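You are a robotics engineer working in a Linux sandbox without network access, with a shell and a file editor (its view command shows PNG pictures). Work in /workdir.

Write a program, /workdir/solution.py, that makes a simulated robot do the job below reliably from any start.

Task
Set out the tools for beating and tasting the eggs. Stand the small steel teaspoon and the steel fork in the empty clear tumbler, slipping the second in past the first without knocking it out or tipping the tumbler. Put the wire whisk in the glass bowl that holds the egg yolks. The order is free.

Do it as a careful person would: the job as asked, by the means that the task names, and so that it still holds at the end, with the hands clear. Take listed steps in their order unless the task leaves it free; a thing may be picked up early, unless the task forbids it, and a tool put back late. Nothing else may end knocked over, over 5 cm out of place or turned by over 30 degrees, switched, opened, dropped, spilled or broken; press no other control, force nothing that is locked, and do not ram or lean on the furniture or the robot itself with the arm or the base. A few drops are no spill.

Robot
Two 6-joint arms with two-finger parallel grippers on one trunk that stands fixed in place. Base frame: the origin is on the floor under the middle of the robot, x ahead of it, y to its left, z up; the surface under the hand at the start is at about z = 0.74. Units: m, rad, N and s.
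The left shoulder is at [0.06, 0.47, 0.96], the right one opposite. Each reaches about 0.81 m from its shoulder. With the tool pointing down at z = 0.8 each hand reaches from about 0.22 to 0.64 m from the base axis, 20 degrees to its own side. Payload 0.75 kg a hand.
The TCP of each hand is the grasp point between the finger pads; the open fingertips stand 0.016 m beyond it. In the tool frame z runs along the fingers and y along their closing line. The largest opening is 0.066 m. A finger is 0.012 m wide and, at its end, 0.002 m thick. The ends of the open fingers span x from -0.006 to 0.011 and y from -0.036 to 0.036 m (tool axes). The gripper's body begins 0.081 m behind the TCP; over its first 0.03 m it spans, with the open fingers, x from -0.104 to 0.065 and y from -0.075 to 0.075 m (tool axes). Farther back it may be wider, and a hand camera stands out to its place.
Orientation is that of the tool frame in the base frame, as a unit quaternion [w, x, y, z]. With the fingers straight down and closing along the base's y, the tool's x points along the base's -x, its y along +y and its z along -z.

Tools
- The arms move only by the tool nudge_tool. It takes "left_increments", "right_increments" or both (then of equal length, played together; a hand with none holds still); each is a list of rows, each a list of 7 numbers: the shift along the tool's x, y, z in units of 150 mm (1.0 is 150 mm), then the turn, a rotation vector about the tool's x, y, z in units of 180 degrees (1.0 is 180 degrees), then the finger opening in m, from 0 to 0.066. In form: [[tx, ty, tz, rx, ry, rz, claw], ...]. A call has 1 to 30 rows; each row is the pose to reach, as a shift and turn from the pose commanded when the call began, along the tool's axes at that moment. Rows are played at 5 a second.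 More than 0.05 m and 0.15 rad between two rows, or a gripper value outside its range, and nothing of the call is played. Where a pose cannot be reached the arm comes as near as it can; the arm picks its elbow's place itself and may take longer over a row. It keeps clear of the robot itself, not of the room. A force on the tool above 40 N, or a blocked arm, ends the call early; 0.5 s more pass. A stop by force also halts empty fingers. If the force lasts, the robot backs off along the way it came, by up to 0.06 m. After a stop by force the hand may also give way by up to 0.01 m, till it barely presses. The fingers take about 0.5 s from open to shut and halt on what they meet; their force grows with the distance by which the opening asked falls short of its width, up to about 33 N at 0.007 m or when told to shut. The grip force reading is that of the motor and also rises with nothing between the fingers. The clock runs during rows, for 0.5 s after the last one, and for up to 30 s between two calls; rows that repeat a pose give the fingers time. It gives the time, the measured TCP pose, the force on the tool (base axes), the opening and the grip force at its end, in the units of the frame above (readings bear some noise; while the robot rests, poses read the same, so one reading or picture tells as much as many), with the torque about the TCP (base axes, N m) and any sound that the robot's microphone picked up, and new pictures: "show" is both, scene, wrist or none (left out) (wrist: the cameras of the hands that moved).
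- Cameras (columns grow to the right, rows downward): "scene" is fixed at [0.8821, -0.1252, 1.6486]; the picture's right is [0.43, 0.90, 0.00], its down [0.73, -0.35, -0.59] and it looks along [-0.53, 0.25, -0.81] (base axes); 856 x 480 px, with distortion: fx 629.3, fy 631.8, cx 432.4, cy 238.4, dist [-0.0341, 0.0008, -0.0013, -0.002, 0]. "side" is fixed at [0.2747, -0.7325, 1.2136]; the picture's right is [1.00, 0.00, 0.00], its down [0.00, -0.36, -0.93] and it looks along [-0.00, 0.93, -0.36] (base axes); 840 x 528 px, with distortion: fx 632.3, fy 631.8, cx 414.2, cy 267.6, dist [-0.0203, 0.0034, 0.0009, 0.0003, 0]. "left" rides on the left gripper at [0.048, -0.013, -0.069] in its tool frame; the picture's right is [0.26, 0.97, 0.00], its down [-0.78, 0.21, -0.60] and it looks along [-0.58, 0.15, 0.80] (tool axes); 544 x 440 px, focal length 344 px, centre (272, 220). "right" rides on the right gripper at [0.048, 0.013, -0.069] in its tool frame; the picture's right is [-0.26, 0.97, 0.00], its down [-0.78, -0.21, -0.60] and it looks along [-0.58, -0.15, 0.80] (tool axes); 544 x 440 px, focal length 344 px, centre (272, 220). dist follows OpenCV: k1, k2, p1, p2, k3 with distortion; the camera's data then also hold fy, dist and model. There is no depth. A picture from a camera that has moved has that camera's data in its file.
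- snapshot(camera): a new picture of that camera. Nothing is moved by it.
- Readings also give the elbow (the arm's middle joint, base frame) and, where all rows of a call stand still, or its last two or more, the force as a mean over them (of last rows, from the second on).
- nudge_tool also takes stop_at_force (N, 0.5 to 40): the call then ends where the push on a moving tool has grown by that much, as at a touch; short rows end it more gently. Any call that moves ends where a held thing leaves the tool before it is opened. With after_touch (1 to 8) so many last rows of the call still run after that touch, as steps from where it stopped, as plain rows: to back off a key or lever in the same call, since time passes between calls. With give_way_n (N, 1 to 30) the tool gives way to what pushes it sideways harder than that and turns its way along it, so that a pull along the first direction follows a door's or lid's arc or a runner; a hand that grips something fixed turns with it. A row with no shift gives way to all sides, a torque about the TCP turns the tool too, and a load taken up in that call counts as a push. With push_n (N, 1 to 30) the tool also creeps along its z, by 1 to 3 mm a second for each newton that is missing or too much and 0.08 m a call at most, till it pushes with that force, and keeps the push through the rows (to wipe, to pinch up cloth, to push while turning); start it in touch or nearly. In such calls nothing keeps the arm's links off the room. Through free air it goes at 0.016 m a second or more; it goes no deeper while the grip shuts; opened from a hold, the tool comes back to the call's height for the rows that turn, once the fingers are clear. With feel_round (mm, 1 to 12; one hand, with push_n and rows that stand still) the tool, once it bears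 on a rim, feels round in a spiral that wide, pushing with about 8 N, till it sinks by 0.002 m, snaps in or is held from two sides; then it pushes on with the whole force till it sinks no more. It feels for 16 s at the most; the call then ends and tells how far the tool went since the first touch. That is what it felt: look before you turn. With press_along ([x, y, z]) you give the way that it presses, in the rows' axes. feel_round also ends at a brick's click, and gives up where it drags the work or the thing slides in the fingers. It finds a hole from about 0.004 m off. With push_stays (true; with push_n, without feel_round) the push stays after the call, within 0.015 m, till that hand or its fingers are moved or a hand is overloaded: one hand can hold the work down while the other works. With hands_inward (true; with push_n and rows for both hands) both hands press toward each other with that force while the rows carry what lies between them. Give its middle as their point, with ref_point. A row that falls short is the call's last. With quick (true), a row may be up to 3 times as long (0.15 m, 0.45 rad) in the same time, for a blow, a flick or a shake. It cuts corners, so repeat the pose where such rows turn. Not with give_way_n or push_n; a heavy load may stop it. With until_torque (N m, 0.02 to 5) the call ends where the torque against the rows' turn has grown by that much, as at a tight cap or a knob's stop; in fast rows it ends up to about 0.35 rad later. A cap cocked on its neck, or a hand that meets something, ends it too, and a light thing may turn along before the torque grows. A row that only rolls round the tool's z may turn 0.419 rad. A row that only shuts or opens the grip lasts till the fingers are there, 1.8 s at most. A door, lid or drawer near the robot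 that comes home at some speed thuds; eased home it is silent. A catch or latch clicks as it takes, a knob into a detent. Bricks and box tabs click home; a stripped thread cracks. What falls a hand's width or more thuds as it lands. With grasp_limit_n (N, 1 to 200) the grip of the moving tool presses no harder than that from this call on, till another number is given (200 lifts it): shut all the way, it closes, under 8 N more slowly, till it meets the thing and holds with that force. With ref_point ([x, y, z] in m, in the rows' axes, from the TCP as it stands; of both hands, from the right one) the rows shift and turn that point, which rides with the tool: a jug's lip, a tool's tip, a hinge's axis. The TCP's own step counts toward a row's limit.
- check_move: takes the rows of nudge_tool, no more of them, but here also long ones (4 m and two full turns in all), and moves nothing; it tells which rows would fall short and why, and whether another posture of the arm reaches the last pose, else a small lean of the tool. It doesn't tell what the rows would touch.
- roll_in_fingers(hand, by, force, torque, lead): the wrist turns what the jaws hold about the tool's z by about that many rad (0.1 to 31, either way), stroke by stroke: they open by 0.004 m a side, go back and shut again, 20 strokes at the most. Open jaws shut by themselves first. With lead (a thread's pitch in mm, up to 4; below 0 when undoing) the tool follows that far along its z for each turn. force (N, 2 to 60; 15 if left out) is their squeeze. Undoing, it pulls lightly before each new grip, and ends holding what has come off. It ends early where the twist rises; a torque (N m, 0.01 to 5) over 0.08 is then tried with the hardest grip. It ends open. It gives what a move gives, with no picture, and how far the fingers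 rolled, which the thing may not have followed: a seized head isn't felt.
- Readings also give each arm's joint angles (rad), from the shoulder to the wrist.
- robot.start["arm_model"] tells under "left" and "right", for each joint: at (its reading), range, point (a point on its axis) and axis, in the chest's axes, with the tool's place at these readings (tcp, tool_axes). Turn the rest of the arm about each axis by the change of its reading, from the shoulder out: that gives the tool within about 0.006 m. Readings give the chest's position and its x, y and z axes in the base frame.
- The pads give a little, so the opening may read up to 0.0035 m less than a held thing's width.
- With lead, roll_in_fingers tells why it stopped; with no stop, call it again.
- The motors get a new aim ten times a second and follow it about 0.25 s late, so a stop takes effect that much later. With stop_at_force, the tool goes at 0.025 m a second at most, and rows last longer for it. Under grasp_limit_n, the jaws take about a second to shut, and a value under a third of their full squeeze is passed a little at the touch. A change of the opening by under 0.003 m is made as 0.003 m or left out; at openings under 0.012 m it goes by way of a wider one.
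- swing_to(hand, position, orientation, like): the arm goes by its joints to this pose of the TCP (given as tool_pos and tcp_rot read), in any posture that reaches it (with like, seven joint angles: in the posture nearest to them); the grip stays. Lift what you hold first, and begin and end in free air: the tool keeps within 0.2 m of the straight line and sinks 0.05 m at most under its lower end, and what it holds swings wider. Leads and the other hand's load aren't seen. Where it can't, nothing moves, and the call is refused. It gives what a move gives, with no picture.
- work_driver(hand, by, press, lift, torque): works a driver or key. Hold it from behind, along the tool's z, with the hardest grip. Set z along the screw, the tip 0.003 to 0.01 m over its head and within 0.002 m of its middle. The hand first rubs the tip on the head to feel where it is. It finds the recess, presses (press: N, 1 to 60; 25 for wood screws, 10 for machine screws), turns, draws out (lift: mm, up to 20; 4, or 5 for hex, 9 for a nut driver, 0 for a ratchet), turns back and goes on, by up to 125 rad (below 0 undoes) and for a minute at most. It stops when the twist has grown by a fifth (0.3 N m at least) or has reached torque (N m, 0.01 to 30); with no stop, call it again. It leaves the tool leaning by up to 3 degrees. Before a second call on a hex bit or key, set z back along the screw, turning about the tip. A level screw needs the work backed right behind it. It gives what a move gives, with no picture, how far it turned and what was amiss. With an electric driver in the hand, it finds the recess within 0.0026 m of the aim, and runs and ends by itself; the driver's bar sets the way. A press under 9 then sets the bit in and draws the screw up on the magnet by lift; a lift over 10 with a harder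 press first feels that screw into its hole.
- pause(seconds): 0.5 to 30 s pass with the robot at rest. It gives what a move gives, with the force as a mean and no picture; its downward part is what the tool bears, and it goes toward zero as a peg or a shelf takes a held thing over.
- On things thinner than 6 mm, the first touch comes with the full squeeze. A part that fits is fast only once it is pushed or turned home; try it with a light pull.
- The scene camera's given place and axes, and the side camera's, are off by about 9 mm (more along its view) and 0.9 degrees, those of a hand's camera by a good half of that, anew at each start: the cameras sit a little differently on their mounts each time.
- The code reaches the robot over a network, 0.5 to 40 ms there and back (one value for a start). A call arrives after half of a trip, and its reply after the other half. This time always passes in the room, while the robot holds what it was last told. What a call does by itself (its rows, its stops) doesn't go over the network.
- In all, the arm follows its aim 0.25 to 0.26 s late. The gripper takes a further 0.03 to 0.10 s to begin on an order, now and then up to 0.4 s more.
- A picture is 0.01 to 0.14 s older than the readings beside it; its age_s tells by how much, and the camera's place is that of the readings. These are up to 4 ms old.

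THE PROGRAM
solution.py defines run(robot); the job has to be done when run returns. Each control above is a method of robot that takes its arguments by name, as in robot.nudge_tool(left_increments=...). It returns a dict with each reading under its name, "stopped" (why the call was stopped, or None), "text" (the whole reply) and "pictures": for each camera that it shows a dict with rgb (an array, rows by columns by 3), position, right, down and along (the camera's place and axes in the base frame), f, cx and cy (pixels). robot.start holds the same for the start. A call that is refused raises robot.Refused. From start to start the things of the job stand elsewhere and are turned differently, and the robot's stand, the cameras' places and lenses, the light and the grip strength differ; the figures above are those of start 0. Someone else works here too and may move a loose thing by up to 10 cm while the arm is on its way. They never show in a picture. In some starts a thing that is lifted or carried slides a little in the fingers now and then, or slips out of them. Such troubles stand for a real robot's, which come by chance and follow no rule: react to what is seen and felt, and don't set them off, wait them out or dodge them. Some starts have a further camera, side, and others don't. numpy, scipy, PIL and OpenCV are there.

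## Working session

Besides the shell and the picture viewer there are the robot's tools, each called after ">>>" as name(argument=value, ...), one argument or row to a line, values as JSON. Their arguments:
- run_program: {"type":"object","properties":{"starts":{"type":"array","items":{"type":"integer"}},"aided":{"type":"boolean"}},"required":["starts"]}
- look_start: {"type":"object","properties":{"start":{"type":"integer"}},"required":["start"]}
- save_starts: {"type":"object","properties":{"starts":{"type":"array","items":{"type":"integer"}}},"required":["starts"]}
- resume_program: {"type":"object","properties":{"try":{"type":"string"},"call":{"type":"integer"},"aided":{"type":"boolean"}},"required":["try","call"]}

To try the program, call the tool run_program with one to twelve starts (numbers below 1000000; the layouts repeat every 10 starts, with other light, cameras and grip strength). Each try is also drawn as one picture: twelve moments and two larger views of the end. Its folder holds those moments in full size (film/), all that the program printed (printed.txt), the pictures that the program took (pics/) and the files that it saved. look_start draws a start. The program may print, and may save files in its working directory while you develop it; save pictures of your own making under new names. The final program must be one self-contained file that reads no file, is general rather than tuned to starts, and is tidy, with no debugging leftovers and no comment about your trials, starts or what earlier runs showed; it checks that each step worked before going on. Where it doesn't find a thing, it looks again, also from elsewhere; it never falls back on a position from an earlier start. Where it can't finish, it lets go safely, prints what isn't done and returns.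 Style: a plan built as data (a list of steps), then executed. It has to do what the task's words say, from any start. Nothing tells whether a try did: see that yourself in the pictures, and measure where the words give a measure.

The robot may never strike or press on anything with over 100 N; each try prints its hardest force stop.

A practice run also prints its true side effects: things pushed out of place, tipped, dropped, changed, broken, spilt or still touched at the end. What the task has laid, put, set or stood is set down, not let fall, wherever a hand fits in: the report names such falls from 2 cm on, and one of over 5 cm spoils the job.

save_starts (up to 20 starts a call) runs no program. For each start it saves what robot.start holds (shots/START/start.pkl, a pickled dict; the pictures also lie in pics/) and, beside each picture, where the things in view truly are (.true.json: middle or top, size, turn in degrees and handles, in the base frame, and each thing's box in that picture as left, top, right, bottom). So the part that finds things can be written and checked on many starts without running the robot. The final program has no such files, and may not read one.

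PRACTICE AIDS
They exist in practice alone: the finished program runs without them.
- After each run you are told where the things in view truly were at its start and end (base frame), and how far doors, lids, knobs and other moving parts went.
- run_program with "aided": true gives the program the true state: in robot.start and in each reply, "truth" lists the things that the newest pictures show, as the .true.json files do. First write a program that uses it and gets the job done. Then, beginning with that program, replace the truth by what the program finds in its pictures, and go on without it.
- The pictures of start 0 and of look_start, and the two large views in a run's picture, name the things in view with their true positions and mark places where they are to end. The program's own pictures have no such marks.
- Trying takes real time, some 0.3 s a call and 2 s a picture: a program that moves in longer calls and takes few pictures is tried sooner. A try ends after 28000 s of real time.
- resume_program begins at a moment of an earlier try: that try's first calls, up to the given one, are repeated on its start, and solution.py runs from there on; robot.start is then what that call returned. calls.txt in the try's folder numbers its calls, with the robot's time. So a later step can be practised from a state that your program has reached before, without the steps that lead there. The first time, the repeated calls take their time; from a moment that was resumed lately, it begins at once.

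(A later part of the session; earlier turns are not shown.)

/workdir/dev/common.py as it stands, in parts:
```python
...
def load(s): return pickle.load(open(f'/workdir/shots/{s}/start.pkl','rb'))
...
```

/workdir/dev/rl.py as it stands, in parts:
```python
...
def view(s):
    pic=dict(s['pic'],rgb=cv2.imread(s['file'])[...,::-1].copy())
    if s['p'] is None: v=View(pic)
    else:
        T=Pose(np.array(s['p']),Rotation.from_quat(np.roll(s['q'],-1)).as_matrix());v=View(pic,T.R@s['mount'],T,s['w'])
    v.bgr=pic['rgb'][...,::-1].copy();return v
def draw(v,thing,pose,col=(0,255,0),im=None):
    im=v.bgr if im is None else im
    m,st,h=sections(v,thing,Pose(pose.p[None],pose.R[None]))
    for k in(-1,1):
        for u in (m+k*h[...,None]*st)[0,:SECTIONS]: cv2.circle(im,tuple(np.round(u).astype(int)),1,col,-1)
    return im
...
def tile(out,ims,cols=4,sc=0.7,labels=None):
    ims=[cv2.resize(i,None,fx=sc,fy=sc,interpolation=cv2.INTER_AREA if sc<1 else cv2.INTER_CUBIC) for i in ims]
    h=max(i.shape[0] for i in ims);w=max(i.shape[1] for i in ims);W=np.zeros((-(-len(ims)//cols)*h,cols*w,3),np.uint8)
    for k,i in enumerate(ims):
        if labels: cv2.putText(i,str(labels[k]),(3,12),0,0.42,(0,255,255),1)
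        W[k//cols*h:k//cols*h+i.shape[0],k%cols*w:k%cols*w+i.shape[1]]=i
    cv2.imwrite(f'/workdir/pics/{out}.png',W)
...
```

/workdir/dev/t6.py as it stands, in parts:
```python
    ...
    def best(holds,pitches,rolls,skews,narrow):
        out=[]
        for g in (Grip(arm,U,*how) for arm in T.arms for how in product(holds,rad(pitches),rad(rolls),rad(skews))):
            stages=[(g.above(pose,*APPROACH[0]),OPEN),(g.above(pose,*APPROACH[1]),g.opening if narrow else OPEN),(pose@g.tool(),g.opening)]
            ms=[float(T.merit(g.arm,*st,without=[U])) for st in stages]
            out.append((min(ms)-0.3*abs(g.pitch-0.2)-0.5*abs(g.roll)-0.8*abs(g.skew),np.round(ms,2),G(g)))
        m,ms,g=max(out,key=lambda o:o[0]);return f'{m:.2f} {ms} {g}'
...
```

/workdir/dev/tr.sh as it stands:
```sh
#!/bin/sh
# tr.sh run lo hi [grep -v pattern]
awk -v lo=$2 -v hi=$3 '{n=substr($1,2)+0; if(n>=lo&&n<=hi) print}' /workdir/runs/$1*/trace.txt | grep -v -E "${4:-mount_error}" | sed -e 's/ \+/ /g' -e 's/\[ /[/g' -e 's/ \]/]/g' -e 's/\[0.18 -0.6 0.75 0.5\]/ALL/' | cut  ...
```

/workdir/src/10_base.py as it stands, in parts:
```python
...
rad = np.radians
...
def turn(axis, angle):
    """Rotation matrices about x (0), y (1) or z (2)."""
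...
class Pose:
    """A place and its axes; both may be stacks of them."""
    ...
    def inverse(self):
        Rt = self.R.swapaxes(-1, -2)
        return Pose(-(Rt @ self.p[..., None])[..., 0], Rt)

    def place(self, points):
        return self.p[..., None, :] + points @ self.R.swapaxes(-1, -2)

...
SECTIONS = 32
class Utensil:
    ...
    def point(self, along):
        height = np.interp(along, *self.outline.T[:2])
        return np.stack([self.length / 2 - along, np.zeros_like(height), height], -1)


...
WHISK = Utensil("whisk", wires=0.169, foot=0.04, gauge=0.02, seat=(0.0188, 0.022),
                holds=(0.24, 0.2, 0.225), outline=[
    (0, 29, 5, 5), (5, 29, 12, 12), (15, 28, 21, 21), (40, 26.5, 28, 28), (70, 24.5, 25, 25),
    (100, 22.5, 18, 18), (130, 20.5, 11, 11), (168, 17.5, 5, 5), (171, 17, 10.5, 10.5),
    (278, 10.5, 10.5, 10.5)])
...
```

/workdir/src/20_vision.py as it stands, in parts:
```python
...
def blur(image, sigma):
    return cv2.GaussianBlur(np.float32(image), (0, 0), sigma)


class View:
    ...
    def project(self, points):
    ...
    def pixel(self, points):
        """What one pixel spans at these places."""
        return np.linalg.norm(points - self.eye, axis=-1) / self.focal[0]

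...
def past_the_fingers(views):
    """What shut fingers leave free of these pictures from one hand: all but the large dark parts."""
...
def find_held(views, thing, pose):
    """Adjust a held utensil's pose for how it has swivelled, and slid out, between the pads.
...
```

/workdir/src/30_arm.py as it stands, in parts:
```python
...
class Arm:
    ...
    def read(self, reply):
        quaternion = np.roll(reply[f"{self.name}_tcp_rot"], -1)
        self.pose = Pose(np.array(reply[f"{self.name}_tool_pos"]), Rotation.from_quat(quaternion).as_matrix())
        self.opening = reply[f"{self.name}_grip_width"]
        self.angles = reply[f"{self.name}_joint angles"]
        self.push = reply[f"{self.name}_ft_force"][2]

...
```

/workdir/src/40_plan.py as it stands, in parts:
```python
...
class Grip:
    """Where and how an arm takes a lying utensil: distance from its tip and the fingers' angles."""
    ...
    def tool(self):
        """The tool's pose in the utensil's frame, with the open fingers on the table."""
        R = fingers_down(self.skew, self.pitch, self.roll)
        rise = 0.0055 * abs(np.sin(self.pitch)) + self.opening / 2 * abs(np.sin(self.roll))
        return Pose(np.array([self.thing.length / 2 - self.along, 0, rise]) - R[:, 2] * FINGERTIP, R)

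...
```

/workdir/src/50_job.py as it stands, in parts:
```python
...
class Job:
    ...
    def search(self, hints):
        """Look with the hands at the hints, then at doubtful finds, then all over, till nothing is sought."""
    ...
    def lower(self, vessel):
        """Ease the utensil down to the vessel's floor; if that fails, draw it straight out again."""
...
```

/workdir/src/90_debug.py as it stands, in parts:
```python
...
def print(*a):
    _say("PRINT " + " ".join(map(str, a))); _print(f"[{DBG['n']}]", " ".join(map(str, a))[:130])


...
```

View /workdir/pics/m1.png

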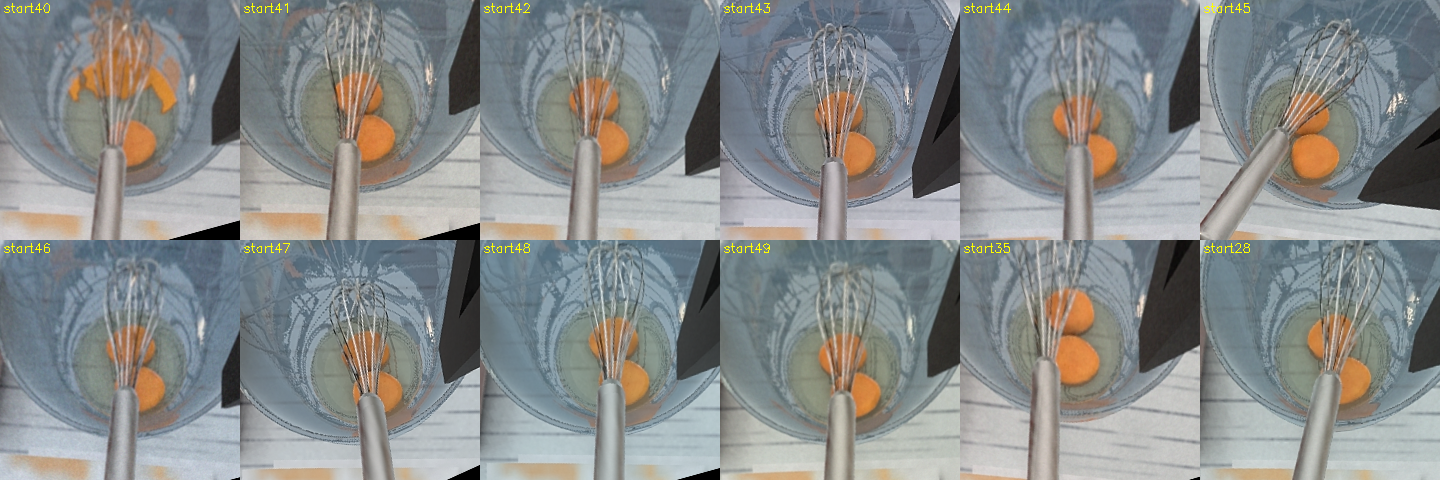

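```bash
cd /workdir && export OMP_NUM_THREADS=1 && sh dev/tr.sh 025_start40 254 275 'mount_error|travel|find_vessel|refit' | cut -c1-150; cat > dev/b3.py <<'EOF'
import re,glob,sys,numpy as np
for d in sorted(glob.glob('/workdir/runs/02[0-9]*')+glob.glob('/workdir/runs/03[0-9]*')):
    if d.split('/')[-1][:3]<sys.argv[1]: continue
    on=False;P=[];b=None
    for l in open(d+'/trace.txt'):
        m=re.search(r'TRUE glass bowl \[(.*?)\]',l)
        if m: b=np.array(eval(m.group(1)))
        if 'lower(bowl' in l: on=True;P=[]
        m=re.search(r'TRUE whisk \[(.*?)\] yaw (\S+) tilt (\S+)',l)
        if m and on: P.append((np.array(eval(m.group(1))),float(m.group(2)),float(m.group(3)),b))
    out=[]
    for p,y,t,b in P[-5:]:
        y,t=np.radians([y,t]);h=p+0.105*np.array([np.cos(y)*np.cos(t),np.sin(y)*np.cos(t),-np.sin(t)])
        out.append(f"({1000*((h-b)[0]*np.cos(y)+(h-b)[1]*np.sin(y)):.0f},{1000*(h[2]-0.74):.0f},t{np.degrees(t):.0f})")
    print(d[-11:],' '.join(out))
EOF
python3 dev/b3.py 020
```

```text
[254 354s] held_at(G(left whisk s=0.240 a=32 r=0 k=0), <[0.347 -0.239 0.744] yaw-64 sl3) -> G(left whisk s=0.236 a=32 r=0 k=0) [0.0s]
[255 356s] left.set_fingers p=[0.302 -0.142 0.759] lag=[2. 3. 3.] w=0.0196 F=[-2.5, 12.3, 7.4] (0.000, 0.000)
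[256 357s] TRUE whisk [0.345, -0.215, 0.798] yaw -63.0 tilt 1
[256 357s] bring(bowl of yolks)
[257 363s] TRUE whisk [0.503, 0.318, 0.958] yaw 2.0 tilt 38
[259 365s] TRUE whisk [0.501, 0.32, 0.92] yaw 2.0 tilt 36
[259 365s] left.steer p=[0.42 0.316 0.969] lag=[0. -1. -8.] w=0.0196 F=[16.1, -7.9, 0.7] err [-1.424 -0.323 -1.712] 0.6deg
[261 366s] lower(bowl of yolks)
[263 368s] TRUE whisk [0.503, 0.321, 0.911] yaw 2.0 tilt 34
[263 368s] left.steer p=[0.421 0.317 0.959] lag=[-1. -0. -2.] w=0.0196 F=[10.3, -4.0, 3.8] err [-0.926 0.877 7.188] 1.0deg
[264 370s] TRUE whisk [0.504, 0.32, 0.892] yaw 2.0 tilt 34
[264 370s] left.steer p=[0.422 0.316 0.939] lag=[-0. 0. 6.] w=0.0196 F=[2.5, -0.5, 6.7] err [0.373 0.077 7.188] 1.2deg
[267 372s] TRUE whisk [0.503, 0.32, 0.864] yaw 2.0 tilt 35
[267 372s] left.steer p=[0.422 0.316 0.913] lag=[-1. -0. 6.] w=0.0196 F=[1.8, -1.2, 6.1] err [-0.591 -0.023 1.088] 0.2deg
[268 373s] TRUE whisk [0.506, 0.319, 0.848] yaw 2.0 tilt 35
[268 373s] left.steer p=[0.425 0.315 0.896] lag=[-2. -2. 6.] w=0.0196 F=[2.5, -2.0, 5.6] err [-1.074 -1.523 -0.562] 0.4deg
[269 374s] TRUE whisk [0.512, 0.324, 0.831] yaw 3.0 tilt 35
[269 374s] left.steer p=[0.431 0.319 0.878] lag=[-6. 1. 2.] w=0.0196 F=[-12.1, 3.8, 1.0] err [-4.11 2.177 -3.812] 0.7deg
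[270 376s] TRUE whisk [0.534, 0.323, 0.845] yaw 3.0 tilt 21
[270 376s] left.steer p=[0.446 0.317 0.871] lag=[-7. 2. 1.] w=0.0196 F=[-15.4, 4.8, 0.9] err [-1.124 1.077 -0.812] 0.4deg
[270 376s] release(bowl of yolks)
[271 377s] TRUE whisk [0.531, 0.322, 0.826] yaw -1.0 tilt 23
[271 377s] left.set_fingers p=[0.448 0.316 0.872] lag=[-5. 1. 2.] w=0.0446 F=[-14.8, 6.0, -0.4] (0.045)
[272 380s] left.steer p=[0.448 0.317 0.995] lag=[-1. 1. -15.] w=0.0446 F=[0.6, 0.5, -9.4] err [4.63 0.205 -16.982] 2.2deg
[273 381s] left.set_fingers p=[0.448 0.316 0.997] lag=[-0. 1. -13.] w=0.0655 F=[6.9, -2.8, -3.5] (0.066)
[274 382s] find_leaning(whisk, bowl of yolks, [0.582 0.317 0.834], 0.000) -> (0.699, <[0.52 0.334 0.811] yaw1 sl-27>) [0.3s]
020_start20 (52,78,t29) (52,64,t29) (53,52,t28) (51,48,t26) (46,48,t22)
020_start22 (54,79,t26) (55,71,t24) (59,65,t22) (58,68,t18) (45,48,t22)
020_start23 (52,83,t25) (51,66,t25) (52,58,t23) (56,57,t20) (46,48,t22)
020_start25 (61,99,t23) (67,100,t19) (69,99,t15) (73,100,t12) (59,86,t7)
020_start26 (44,77,t31) (34,36,t36) (35,32,t34) (40,31,t30) (40,39,t26)
020_start27 (38,85,t26) (39,74,t25) (39,58,t25) (37,44,t26) (37,34,t29)
021_start31 (17,85,t29) (22,73,t28) (25,48,t29) (42,43,t29) (46,45,t23)
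021_start32 (34,101,t24) (34,85,t24) (44,69,t24) (51,62,t24) (45,45,t23)
021_start34 (27,109,t23) (26,82,t24) (30,66,t24) (33,45,t25) (52,49,t22)
021_start35 (29,92,t24) (32,78,t24) (36,54,t25) (52,51,t25) (45,46,t23)
021_start36 (2,49,t39) (5,33,t39) (20,32,t33) (43,44,t27) (47,46,t23)
021_start37 (15,59,t32) (14,43,t32) (25,32,t31) (45,44,t24) (47,45,t23)Traceback (most recent call last):
  File "/workdir/dev/b3.py", line 5, in <module>
    for l in open(d+'/trace.txt'):
             ~~~~^^^^^^^^^^^^^^^^
FileNotFoundError: [Errno 2] No such file or directory: '/workdir/runs/022_start36/trace.txt'
```

```bash
cd /workdir && python3 dev/b3.py 024
```

```text
024_start28 (27,70,t30) (29,50,t30) (32,32,t31) (58,48,t24) (47,48,t22)
024_start29 (12,95,t29) (12,66,t30) (14,50,t30) (23,41,t28) (43,45,t24)
024_start33 (20,105,t20) (22,88,t20) (25,67,t21) (40,55,t23) (43,43,t24)
024_start35 (52,79,t27) (57,72,t25) (63,57,t24) (63,55,t22) (47,51,t21)
024_start36 (12,52,t35) (16,37,t35) (25,30,t32) (49,44,t25) (48,48,t22)
024_start38 (21,81,t29) (25,65,t29) (26,42,t30) (49,50,t26) (48,46,t23)
025_start40 (6,64,t35) (9,48,t35) (15,31,t35) (49,67,t21) (45,45,t23)
025_start41 (22,94,t26) (25,80,t26) (29,56,t27) (46,55,t26) (19,7,t47)
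025_start42 (24,69,t31) (27,53,t31) (33,33,t32) (49,41,t27) (46,45,t23)
025_start43 (23,89,t24) (22,62,t27) (26,43,t28) (43,45,t25) (46,45,t23)
025_start44 (16,56,t32) (19,40,t32) (32,37,t28) (51,49,t22) (43,42,t25)
025_start45 (32,75,t25) (36,62,t24) (39,43,t25) (58,56,t19) (46,48,t22)
025_start46 (16,102,t22) (19,87,t22) (25,70,t22) (36,57,t23) (41,37,t28)
025_start47 (14,106,t27) (14,76,t28) (18,60,t28) (23,42,t29) (37,37,t27)
025_start48 (21,70,t30) (21,52,t31) (29,34,t31) (51,49,t24) (46,46,t23)
025_start49 (18,88,t24) (21,73,t24) (25,52,t25) (41,45,t25) (42,43,t25)
```

```bash
cd /workdir && export OMP_NUM_THREADS=1 && python3 dev/b1.py > /dev/null; cat > dev/b4.py <<'EOF'
exec(open('/workdir/dev/rl.py').read())
D=pickle.load(open('/workdir/data/bowl_views.pkl','rb'))
D=sorted([d for d in D if d[1]['truth']['whisk']['tilt']<60],key=lambda d:d[1]['truth']['whisk']['tilt'])
ims=[];L=[]
for a,s,low in [D[k] for k in np.linspace(0,len(D)-1,12).astype(int)]:
    v=view(s);g=Grip(None,WHISK,s['load'][2],s['load'][3]);W=v.tool@g.tool().inverse()
    v.bgr=np.uint8(np.clip(v.bgr*1.5,0,255));draw(v,WHISK,W);ims.append(v.bgr);L.append(f"{s['run'][4:]} t{s['truth']['whisk']['tilt']:.0f} a{np.degrees(g.pitch):.0f} s{g.along:.3f}")
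tile('m1',ims,4,0.68,L);print(len(D))
EOF
rm -f pics/m1.png; python3 dev/b4.py
```

```text
32
```

View /workdir/pics/m1.png

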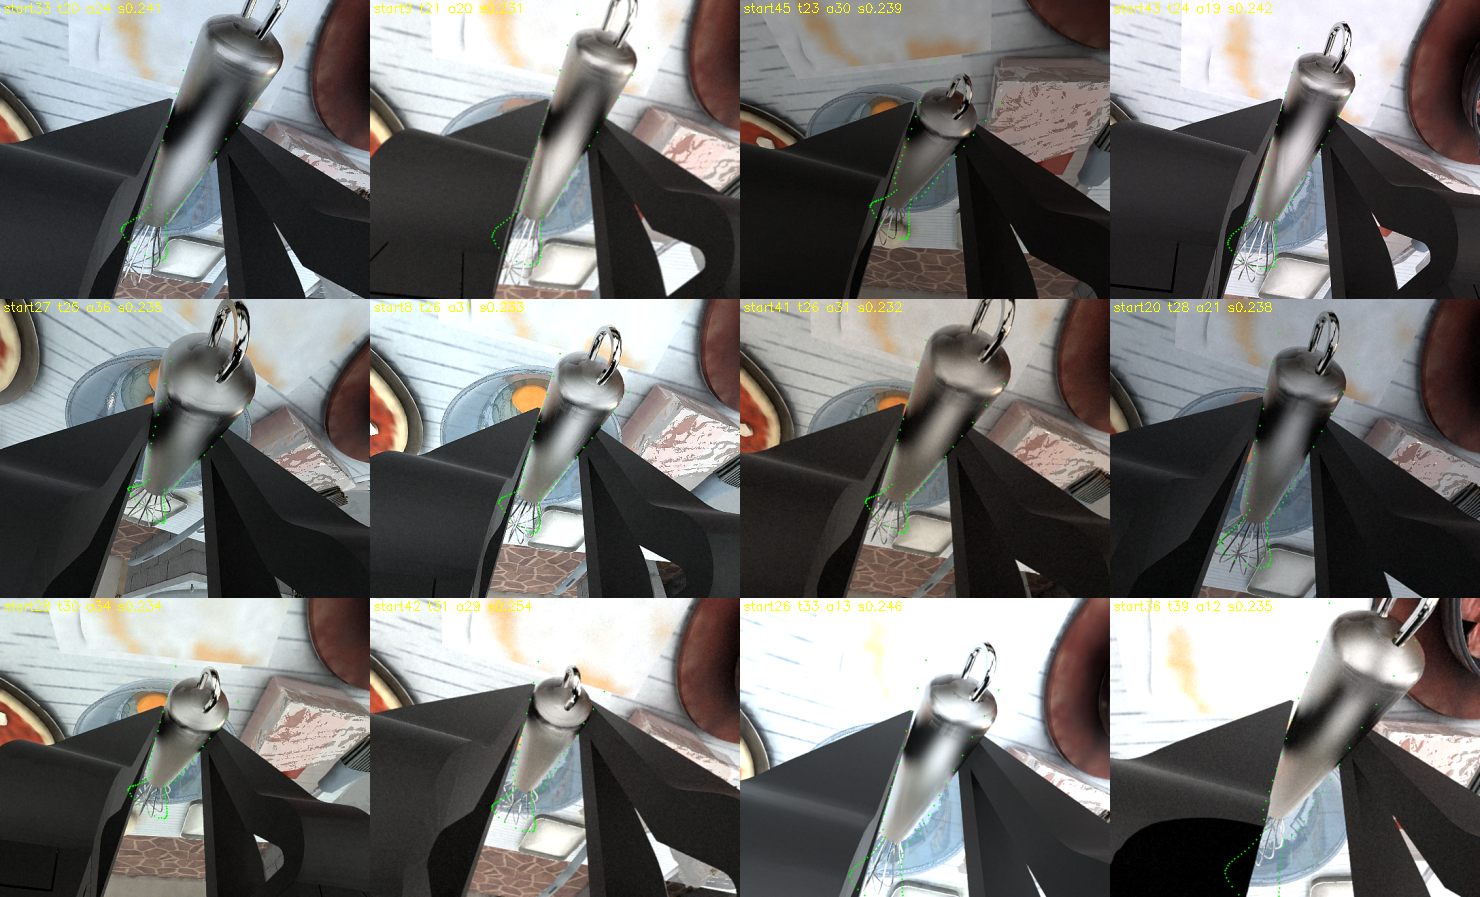

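```bash
cd /workdir && export OMP_NUM_THREADS=1 && cat > dev/b5.py <<'EOF'
exec(open('/workdir/dev/rl.py').read())
D=pickle.load(open('/workdir/data/bowl_views.pkl','rb'))
D=sorted([d for d in D if d[1]['truth']['whisk']['tilt']<60],key=lambda d:d[1]['truth']['whisk']['tilt'])
ims=[];L=[];E=[]
for k,(a,s,low) in enumerate(D):
    views=[view(a),view(s)];v=views[1];g=Grip(None,WHISK,s['load'][2],s['load'][3]);W=v.tool@g.tool().inverse()
    F=find_held(views,WHISK,W)
    sl=lambda P:-np.degrees(np.arcsin(P.R[2,0]))
    t=s['truth']['whisk']['tilt'];E.append((t,sl(W),sl(F)))
    light = [blur(np.exp(view.grey - np.percentile(view.grey, 92)), 1) for view in views]
    first, last = (np.array(np.gradient(image)) for image in light)
    agree = (first * last).sum(0) - 0.5 * ((first - last) ** 2).sum(0)
    edges = np.clip(np.sqrt(np.maximum(agree, 0)) / 0.012 - 0.3, 0, 1)
    im=np.uint8(np.dstack([(1-past_the_fingers(views))*110,edges*255,edges*255]))
    draw(v,WHISK,F,(0,0,255),im);ims.append(im[200:440,110:330].copy());L.append(f"t{t:.0f} m{sl(W):.0f} f{sl(F):.0f}")
E=np.array(E);print((E[:,1]-E[:,0]).std(),(E[:,1]-E[:,0]).mean(),(E[:,2]-E[:,0]).std(),(E[:,2]-E[:,0]).mean())
tile('m1',ims,8,0.85,L)
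EOF
rm -f pics/m1.png; python3 dev/b5.py
```

```text
4.329300751293198 -2.098833218973562 3.7171205878472957 -2.6874172138417016
```

View /workdir/pics/m1.png

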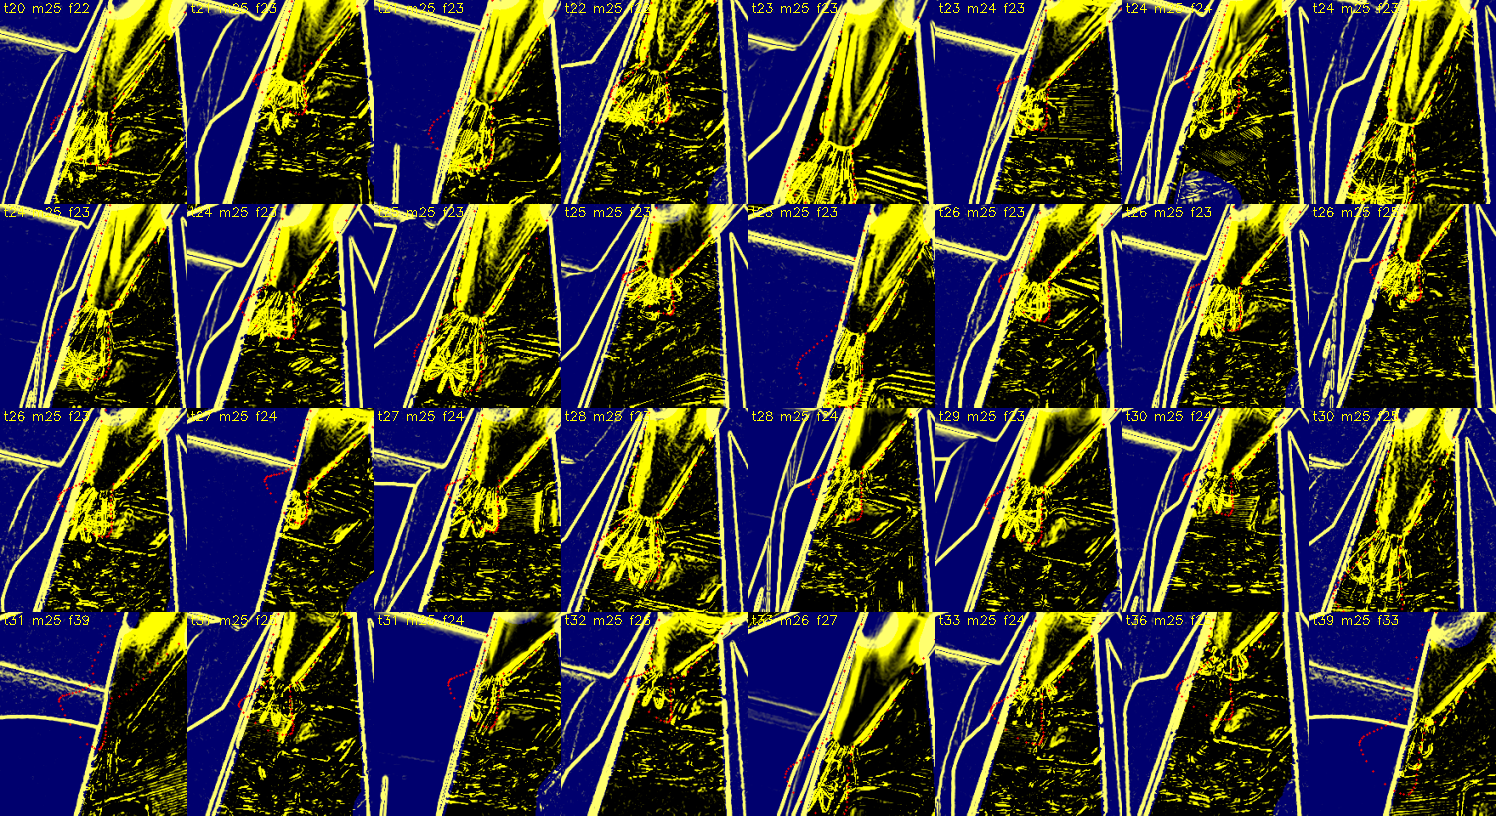

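```bash
cd /workdir && export OMP_NUM_THREADS=1 && cat > dev/b6.py <<'EOF'
exec(open('/workdir/dev/rl.py').read())
D=pickle.load(open('/workdir/data/bowl_views.pkl','rb'))
D=sorted([d for d in D if d[1]['truth']['whisk']['tilt']<60],key=lambda d:d[1]['truth']['whisk']['tilt'])
P=[]
for k,(a,s,low) in enumerate(D):
    views=[view(a),view(s)];v=views[1];g=Grip(None,WHISK,s['load'][2],s['load'][3]);W=v.tool@g.tool().inverse()
    light = [blur(np.exp(view.grey - np.percentile(view.grey, 92)), 1) for view in views]
    first, last = (np.array(np.gradient(image)) for image in light)
    agree = (first * last).sum(0) - 0.5 * ((first - last) ** 2).sum(0)
    edges = np.clip(np.sqrt(np.maximum(agree, 0)) / 0.012 - 0.3, 0, 1)
    changed = np.clip(abs(light[0] - light[1]) / 0.06 - 0.5, 0, 1)
    P.append((s,v,W,edges,changed,past_the_fingers(views)))
sl=lambda P:-np.degrees(np.arcsin(P.R[2,0]))
def fit(v,W,weight,prior):
    pads = v.tool @ Pose(np.array([0, 0, 0.006]), np.eye(3));best=(-1e9,)
    for sw in rad(np.arange(-9,24,1.0)):
      for side in rad([-2,0,2]):
        F=pads@Pose(np.zeros(3),turn(1,sw)@turn(2,side))@pads.inverse()@W
        c=F.place(WHISK.spine[:SECTIONS]);uv=v.project(c);r=WHISK.wide[:SECTIONS]/v.pixel(c)
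        m=np.zeros(weight.shape,np.uint8)
        for u,q,w in zip(uv,r,WHISK.wiry): cv2.circle(m,(int(u[0]),int(u[1])),int(q),int(w),-1)
        sc=cv2.mean(weight,m)[0]*cv2.countNonZero(m)-prior*np.degrees(sw)**2
        if sc>best[0]: best=(sc,F,m)
    return best
for c0,c1,prior in[(0.25,0,0.2),(0.35,0,0.2),(0.45,0,0.2),(0.25,0.2,0.2),(0.35,0.2,0.2),(0.35,0,1)][int(sys.argv[1]):int(sys.argv[2])]:
    E=[];ims=[];L=[]
    for s,v,W,edges,changed,free in P:
        sc,F,m=fit(v,W,np.float32((edges-c0-c1*changed)*free),prior);t=s['truth']['whisk']['tilt'];E.append((t,sl(F)))
        im=np.uint8(np.dstack([(1-free)*110,edges*255,edges*255]));cv2.drawContours(im,cv2.findContours(m,0,1)[0],-1,(0,0,255),1)
        ims.append(im[200:440,110:330].copy());L.append(f"t{t:.0f} f{sl(F):.0f} {sc:.0f}")
    E=np.array(E);e=E[:,1]-E[:,0];print(c0,c1,prior,f"mean {e.mean():.1f} sd {e.std():.1f}",e.round().astype(int).tolist())
tile('m1',ims,8,0.85,L)
EOF
rm -f pics/m1.png; python3 dev/b6.py 0 6
```

```text
0.25 0 0.2 mean 0.5 sd 3.1 [1, 2, 2, 1, -1, 1, -3, -1, -1, 2, 0, 4, -3, 0, -2, 0, -2, -4, -3, -2, 0, -2, -2, 4, -1, 9, 1, 9, -1, 5, 3, -2]
0.35 0 0.2 mean 2.1 sd 5.8 [1, 2, 3, 2, -1, 1, 6, 23, -1, 2, 0, 4, -4, 0, -2, 1, -2, -4, -3, -2, 0, -3, -2, 4, 17, 10, -2, 9, -1, 6, 3, -1]
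0.45 0 0.2 mean 4.4 sd 7.9 [1, 2, 20, 2, -1, 1, 7, 24, 24, 3, 0, 4, -4, 0, -2, 3, -2, -5, -3, -2, 0, -2, -2, 4, 17, 10, -2, 9, 16, 6, 10, 1]
0.25 0.2 0.2 mean 4.0 sd 6.9 [1, 2, 20, 2, -1, 1, 13, 23, -1, 3, 0, 4, -4, 0, -2, 4, -2, -4, -3, -3, 11, -3, -2, 4, 15, 10, 3, 9, 10, 6, 10, -1]
0.35 0.2 0.2 mean 6.6 sd 8.5 [1, 2, 21, 22, -1, 1, 13, 24, 24, 3, 0, 4, -4, 0, -2, 4, -2, -5, -3, -2, 11, -3, 8, 18, 16, 11, 7, 9, 11, 6, 10, 4]
0.35 0 1 mean 0.2 sd 2.8 [1, 2, 3, 2, -1, 1, -3, -1, -1, 2, 0, 4, -3, 0, -2, 1, -2, -4, -3, -2, 0, -3, -2, 4, -1, -1, -2, 9, -1, 5, 3, -2]
```

```bash
cd /workdir && export OMP_NUM_THREADS=1 && sed -i 's/^for c0,c1,prior in\[.*\]\[int/for c0,c1,prior in[(0.2,0,0.5),(0.3,0,0.5),(0.15,0.1,0.5),(0.2,0,1),(0.27,0,0.7)][int/' dev/b6.py && rm -f pics/m1.png; python3 dev/b6.py 0 6
```

```text
0.2 0 0.5 mean -0.3 sd 3.2 [1, 2, 2, 1, 0, 0, -3, -1, -1, 2, 0, 3, -3, 0, -2, 0, -3, -5, -3, -3, 0, -2, -2, 3, -9, -1, -1, 9, -2, 5, 3, -2]
0.3 0 0.5 mean 0.5 sd 3.2 [1, 2, 2, 2, -1, 1, -3, -1, -1, 2, 0, 4, -3, 0, -2, 1, -2, -4, -3, -2, 0, -3, -2, 4, -1, 9, -2, 9, -1, 5, 3, -2]
0.15 0.1 0.5 mean 0.5 sd 3.2 [1, 2, 2, 2, 0, 0, -3, -1, -1, 2, 0, 4, -3, 0, -2, 1, -3, -2, -3, -3, 0, -2, -2, 4, -2, 9, 1, 9, -2, 5, 3, -2]
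0.2 0 1 mean -0.5 sd 2.5 [1, 2, 2, 1, 0, 0, -3, -1, -1, 2, 0, 1, -3, 0, -2, 0, -3, -2, -3, -3, 0, -2, -2, 3, -9, -1, -1, 1, -2, 5, 2, -2]
0.27 0 0.7 mean 0.1 sd 2.8 [1, 2, 2, 2, -1, 1, -3, -1, -1, 2, 0, 4, -3, 0, -2, 0, -2, -4, -3, -2, 0, -3, -2, 4, -2, -1, -2, 9, -1, 5, 3, -2]
```

View /workdir/pics/m1.png

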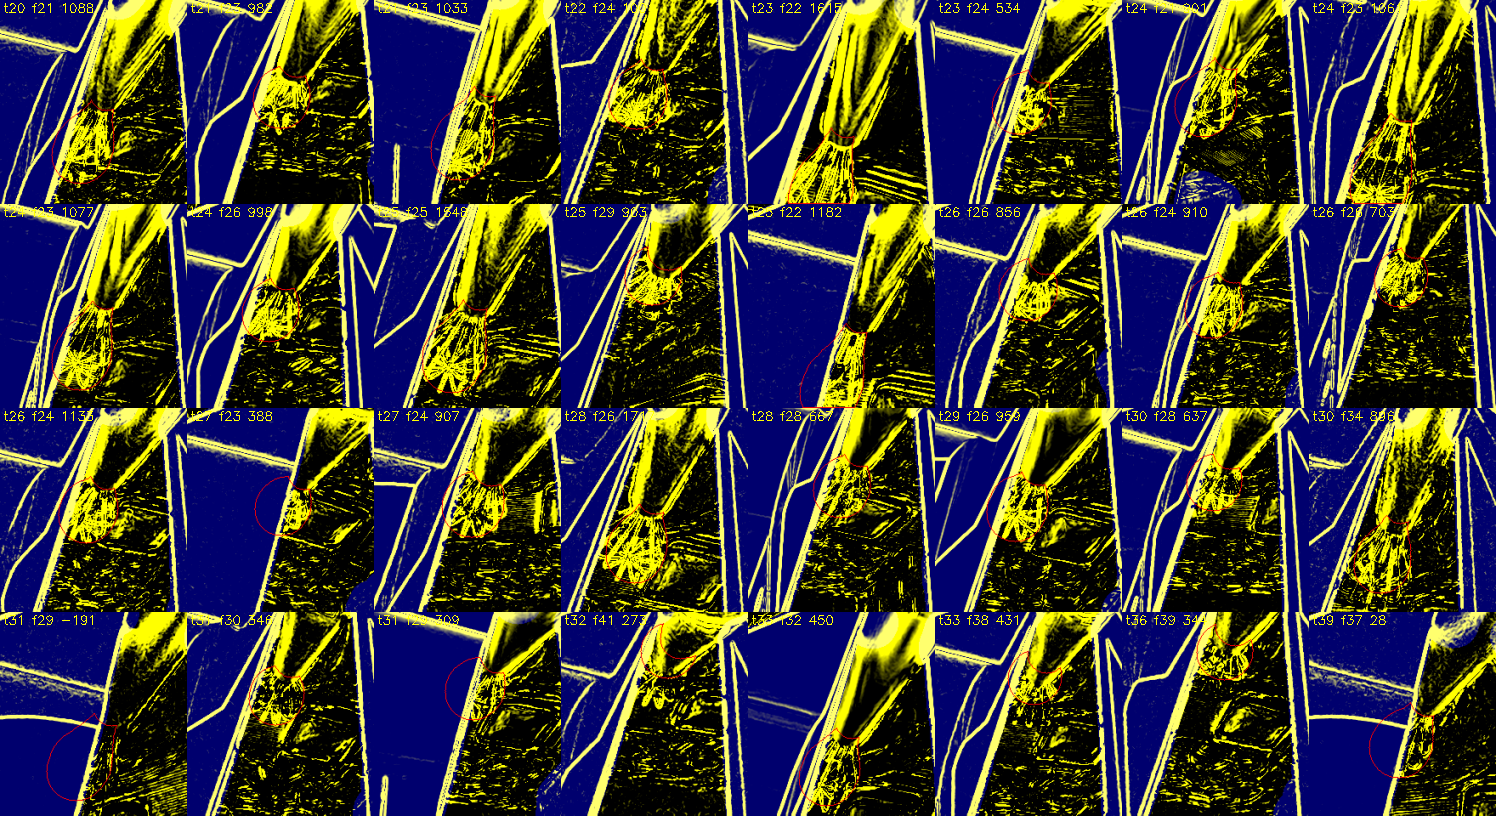

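```bash
cd /workdir && export OMP_NUM_THREADS=1 && python3 - <<'EOF'
s=open('dev/b6.py').read()
s=s.replace("cv2.circle(m,(int(u[0]),int(u[1])),int(q),int(w),-1)","cv2.circle(m,(int(u[0]),int(u[1])),int(q),1 if w else 2,-1)")
s=s.replace("sc=cv2.mean(weight,m)[0]*cv2.countNonZero(m)-prior","m2=np.uint8(m==2);m=np.uint8(m==1);sc=cv2.mean(weight,m)[0]*cv2.countNonZero(m)+(np.maximum(weight,0)*m2)[low:].sum()*HW-prior")
s=s.replace("best=(-1e9,)","best=(-1e9,);low=int(v.project(W.place(WHISK.point(np.array([0.205]))))[0,1]);HW=float(sys.argv[3])")
s=s.replace("(0.2,0,0.5),(0.3,0,0.5),(0.15,0.1,0.5),(0.2,0,1),(0.27,0,0.7)","(0.2,0,0.3),(0.3,0,0.3),(0.2,0,0.7),(0.27,0,0.7)")
open('dev/b6.py','w').write(s)
EOF
python3 dev/b6.py 0 6 1; python3 dev/b6.py 0 6 0.5
```

```text
0.2 0 0.3 mean -5.0 sd 5.6 [-1, 0, 0, 0, -1, 0, -4, -3, -2, -1, -1, 0, -4, -2, -5, -1, -6, -6, -5, -5, -5, -9, -5, -11, -15, -7, -8, 0, -16, -2, -16, -23]
0.3 0 0.3 mean -3.8 sd 5.9 [1, 1, 0, 0, -5, 1, -3, -8, -1, 1, -1, 0, -6, -1, -4, 0, -2, -5, -4, -3, -4, -3, -4, -14, -15, -6, -7, -1, -16, 5, 2, -23]
0.2 0 0.7 mean -4.9 sd 5.3 [0, 0, 0, 0, -1, 0, -3, -3, -2, -1, -1, 0, -4, -2, -5, -1, -6, -5, -5, -5, -5, -9, -5, -11, -14, -7, -7, -2, -16, -2, -16, -21]
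0.27 0 0.7 mean -4.0 sd 5.1 [0, 1, 0, 0, -5, 0, -3, -8, -1, 0, -1, 0, -5, -1, -4, 0, -2, -5, -4, -3, -4, -6, -5, -11, -14, -6, -7, -1, -16, -1, 1, -21]
0.2 0 0.3 mean -2.2 sd 4.6 [0, 1, 0, 1, -1, 0, -3, -2, -1, 1, -1, 1, -4, 0, -3, 0, -3, -5, -4, -3, -2, -3, -4, 2, -14, -3, -7, 1, -5, 5, 2, -20]
0.3 0 0.3 mean -1.9 sd 5.8 [1, 1, 2, 1, -1, 1, -3, -2, -1, 2, 0, 1, -4, -1, -3, 0, -2, -5, -3, -3, -2, -3, -3, 4, -15, -1, -3, 9, -16, 5, 2, -21]
0.2 0 0.7 mean -2.2 sd 4.4 [0, 1, 1, 1, -1, 0, -3, -1, -1, 1, -1, 1, -3, 0, -3, 0, -3, -5, -4, -3, -2, -3, -4, 0, -12, -3, -7, 0, -5, 5, 2, -20]
0.27 0 0.7 mean -2.2 sd 5.1 [1, 1, 2, 1, -1, 1, -3, -2, -1, 1, -1, 1, -4, -1, -3, 0, -2, -5, -3, -3, -2, -3, -3, 2, -13, -1, -6, 1, -15, 5, 2, -20]
```

```bash
cd /workdir && export OMP_NUM_THREADS=1 && python3 - <<'EOF'
s=open('dev/b6.py').read()
s=s.replace("+(np.maximum(weight,0)*m2)[low:].sum()*HW","")
s=s.replace("    changed = np.clip","""    f1,f2=(blur(view.grey,0.8)-blur(view.grey,2) for view in views)
    edges=np.clip(np.sqrt(np.maximum(f1*f2-0.5*(f1-f2)**2,0))/float(sys.argv[3])-0.3,0,1)
    changed = np.clip""")
s=s.replace("(0.2,0,0.3),(0.3,0,0.3),(0.2,0,0.7),(0.27,0,0.7)","(0.1,0,0.3),(0.15,0,0.3),(0.2,0,0.3),(0.1,0,0.7),(0.15,0,0.6)")
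open('dev/b6.py','w').write(s)
EOF
python3 dev/b6.py 0 6 0.02; rm -f pics/m1.png; python3 dev/b6.py 0 6 0.04
```

```text
0.1 0 0.3 mean -1.5 sd 2.1 [0, 0, 1, 0, 0, -1, -3, 0, -1, 0, -1, 0, -1, -5, -5, -1, -2, -8, -4, -3, 1, -3, -3, 0, -5, -1, -2, 0, -2, -1, 1, -3]
0.15 0 0.3 mean -1.2 sd 1.8 [0, 0, 2, 0, 0, -1, -3, 0, -1, 0, -1, 0, -1, -5, -5, -1, -2, -5, -4, -2, 1, -2, -3, 0, -3, -1, -2, 1, -2, -1, 1, -2]
0.2 0 0.3 mean -1.1 sd 1.7 [0, 1, 2, 0, -1, 0, -3, 0, -1, 0, -1, 0, -3, -2, -3, -1, -2, -5, -3, -2, 1, -3, -3, 0, -3, -1, -2, 1, -2, -1, 2, -2]
0.1 0 0.7 mean -1.6 sd 1.9 [0, 0, 1, 0, 0, -1, -3, 0, -1, 0, -1, 0, -1, -5, -5, -1, -2, -6, -4, -3, 1, -3, -3, 0, -5, -2, -2, 0, -3, -1, 0, -3]
0.15 0 0.6 mean -1.3 sd 1.9 [0, 0, 2, 0, 0, -1, -3, 0, -1, 0, -1, 0, -1, -5, -5, -1, -2, -5, -3, -2, 1, -2, -3, 0, -6, -1, -2, 0, -2, -1, 1, -3]
0.1 0 0.3 mean -1.4 sd 1.6 [0, 0, 0, 0, -1, -2, -4, 0, -1, 0, -1, 0, -3, -2, -4, -1, -3, -5, -4, -2, 1, -3, -3, 0, -3, -1, -2, 1, -2, -1, 1, -2]
0.15 0 0.3 mean -1.2 sd 1.7 [1, 1, 0, 1, -1, 0, -4, 0, -1, 0, -1, 0, -3, -4, -3, -1, -2, -5, -4, -2, 0, -3, -3, 0, -2, -1, -2, 0, -2, 0, 1, -2]
0.2 0 0.3 mean -1.1 sd 1.7 [1, 1, 1, 1, -1, 0, -4, 0, -1, 0, -1, 0, -3, -3, -3, -1, -2, -4, -3, -2, 0, -3, -3, 0, -3, -1, -2, 1, -2, 0, 2, -2]
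0.1 0 0.7 mean -1.3 sd 1.7 [1, 0, 0, 0, -1, 0, -4, 0, -1, 0, -1, 0, -3, -2, -4, -1, -3, -5, -4, -2, 1, -3, -3, 0, -3, -1, -2, 1, -2, -1, 1, -3]
0.15 0 0.6 mean -1.3 sd 1.6 [1, 1, 0, 1, -1, 0, -4, 0, -1, 0, -1, 0, -3, -3, -3, -1, -2, -5, -4, -2, 0, -3, -3, 0, -3, -1, -2, 0, -2, -1, 1, -2]
```

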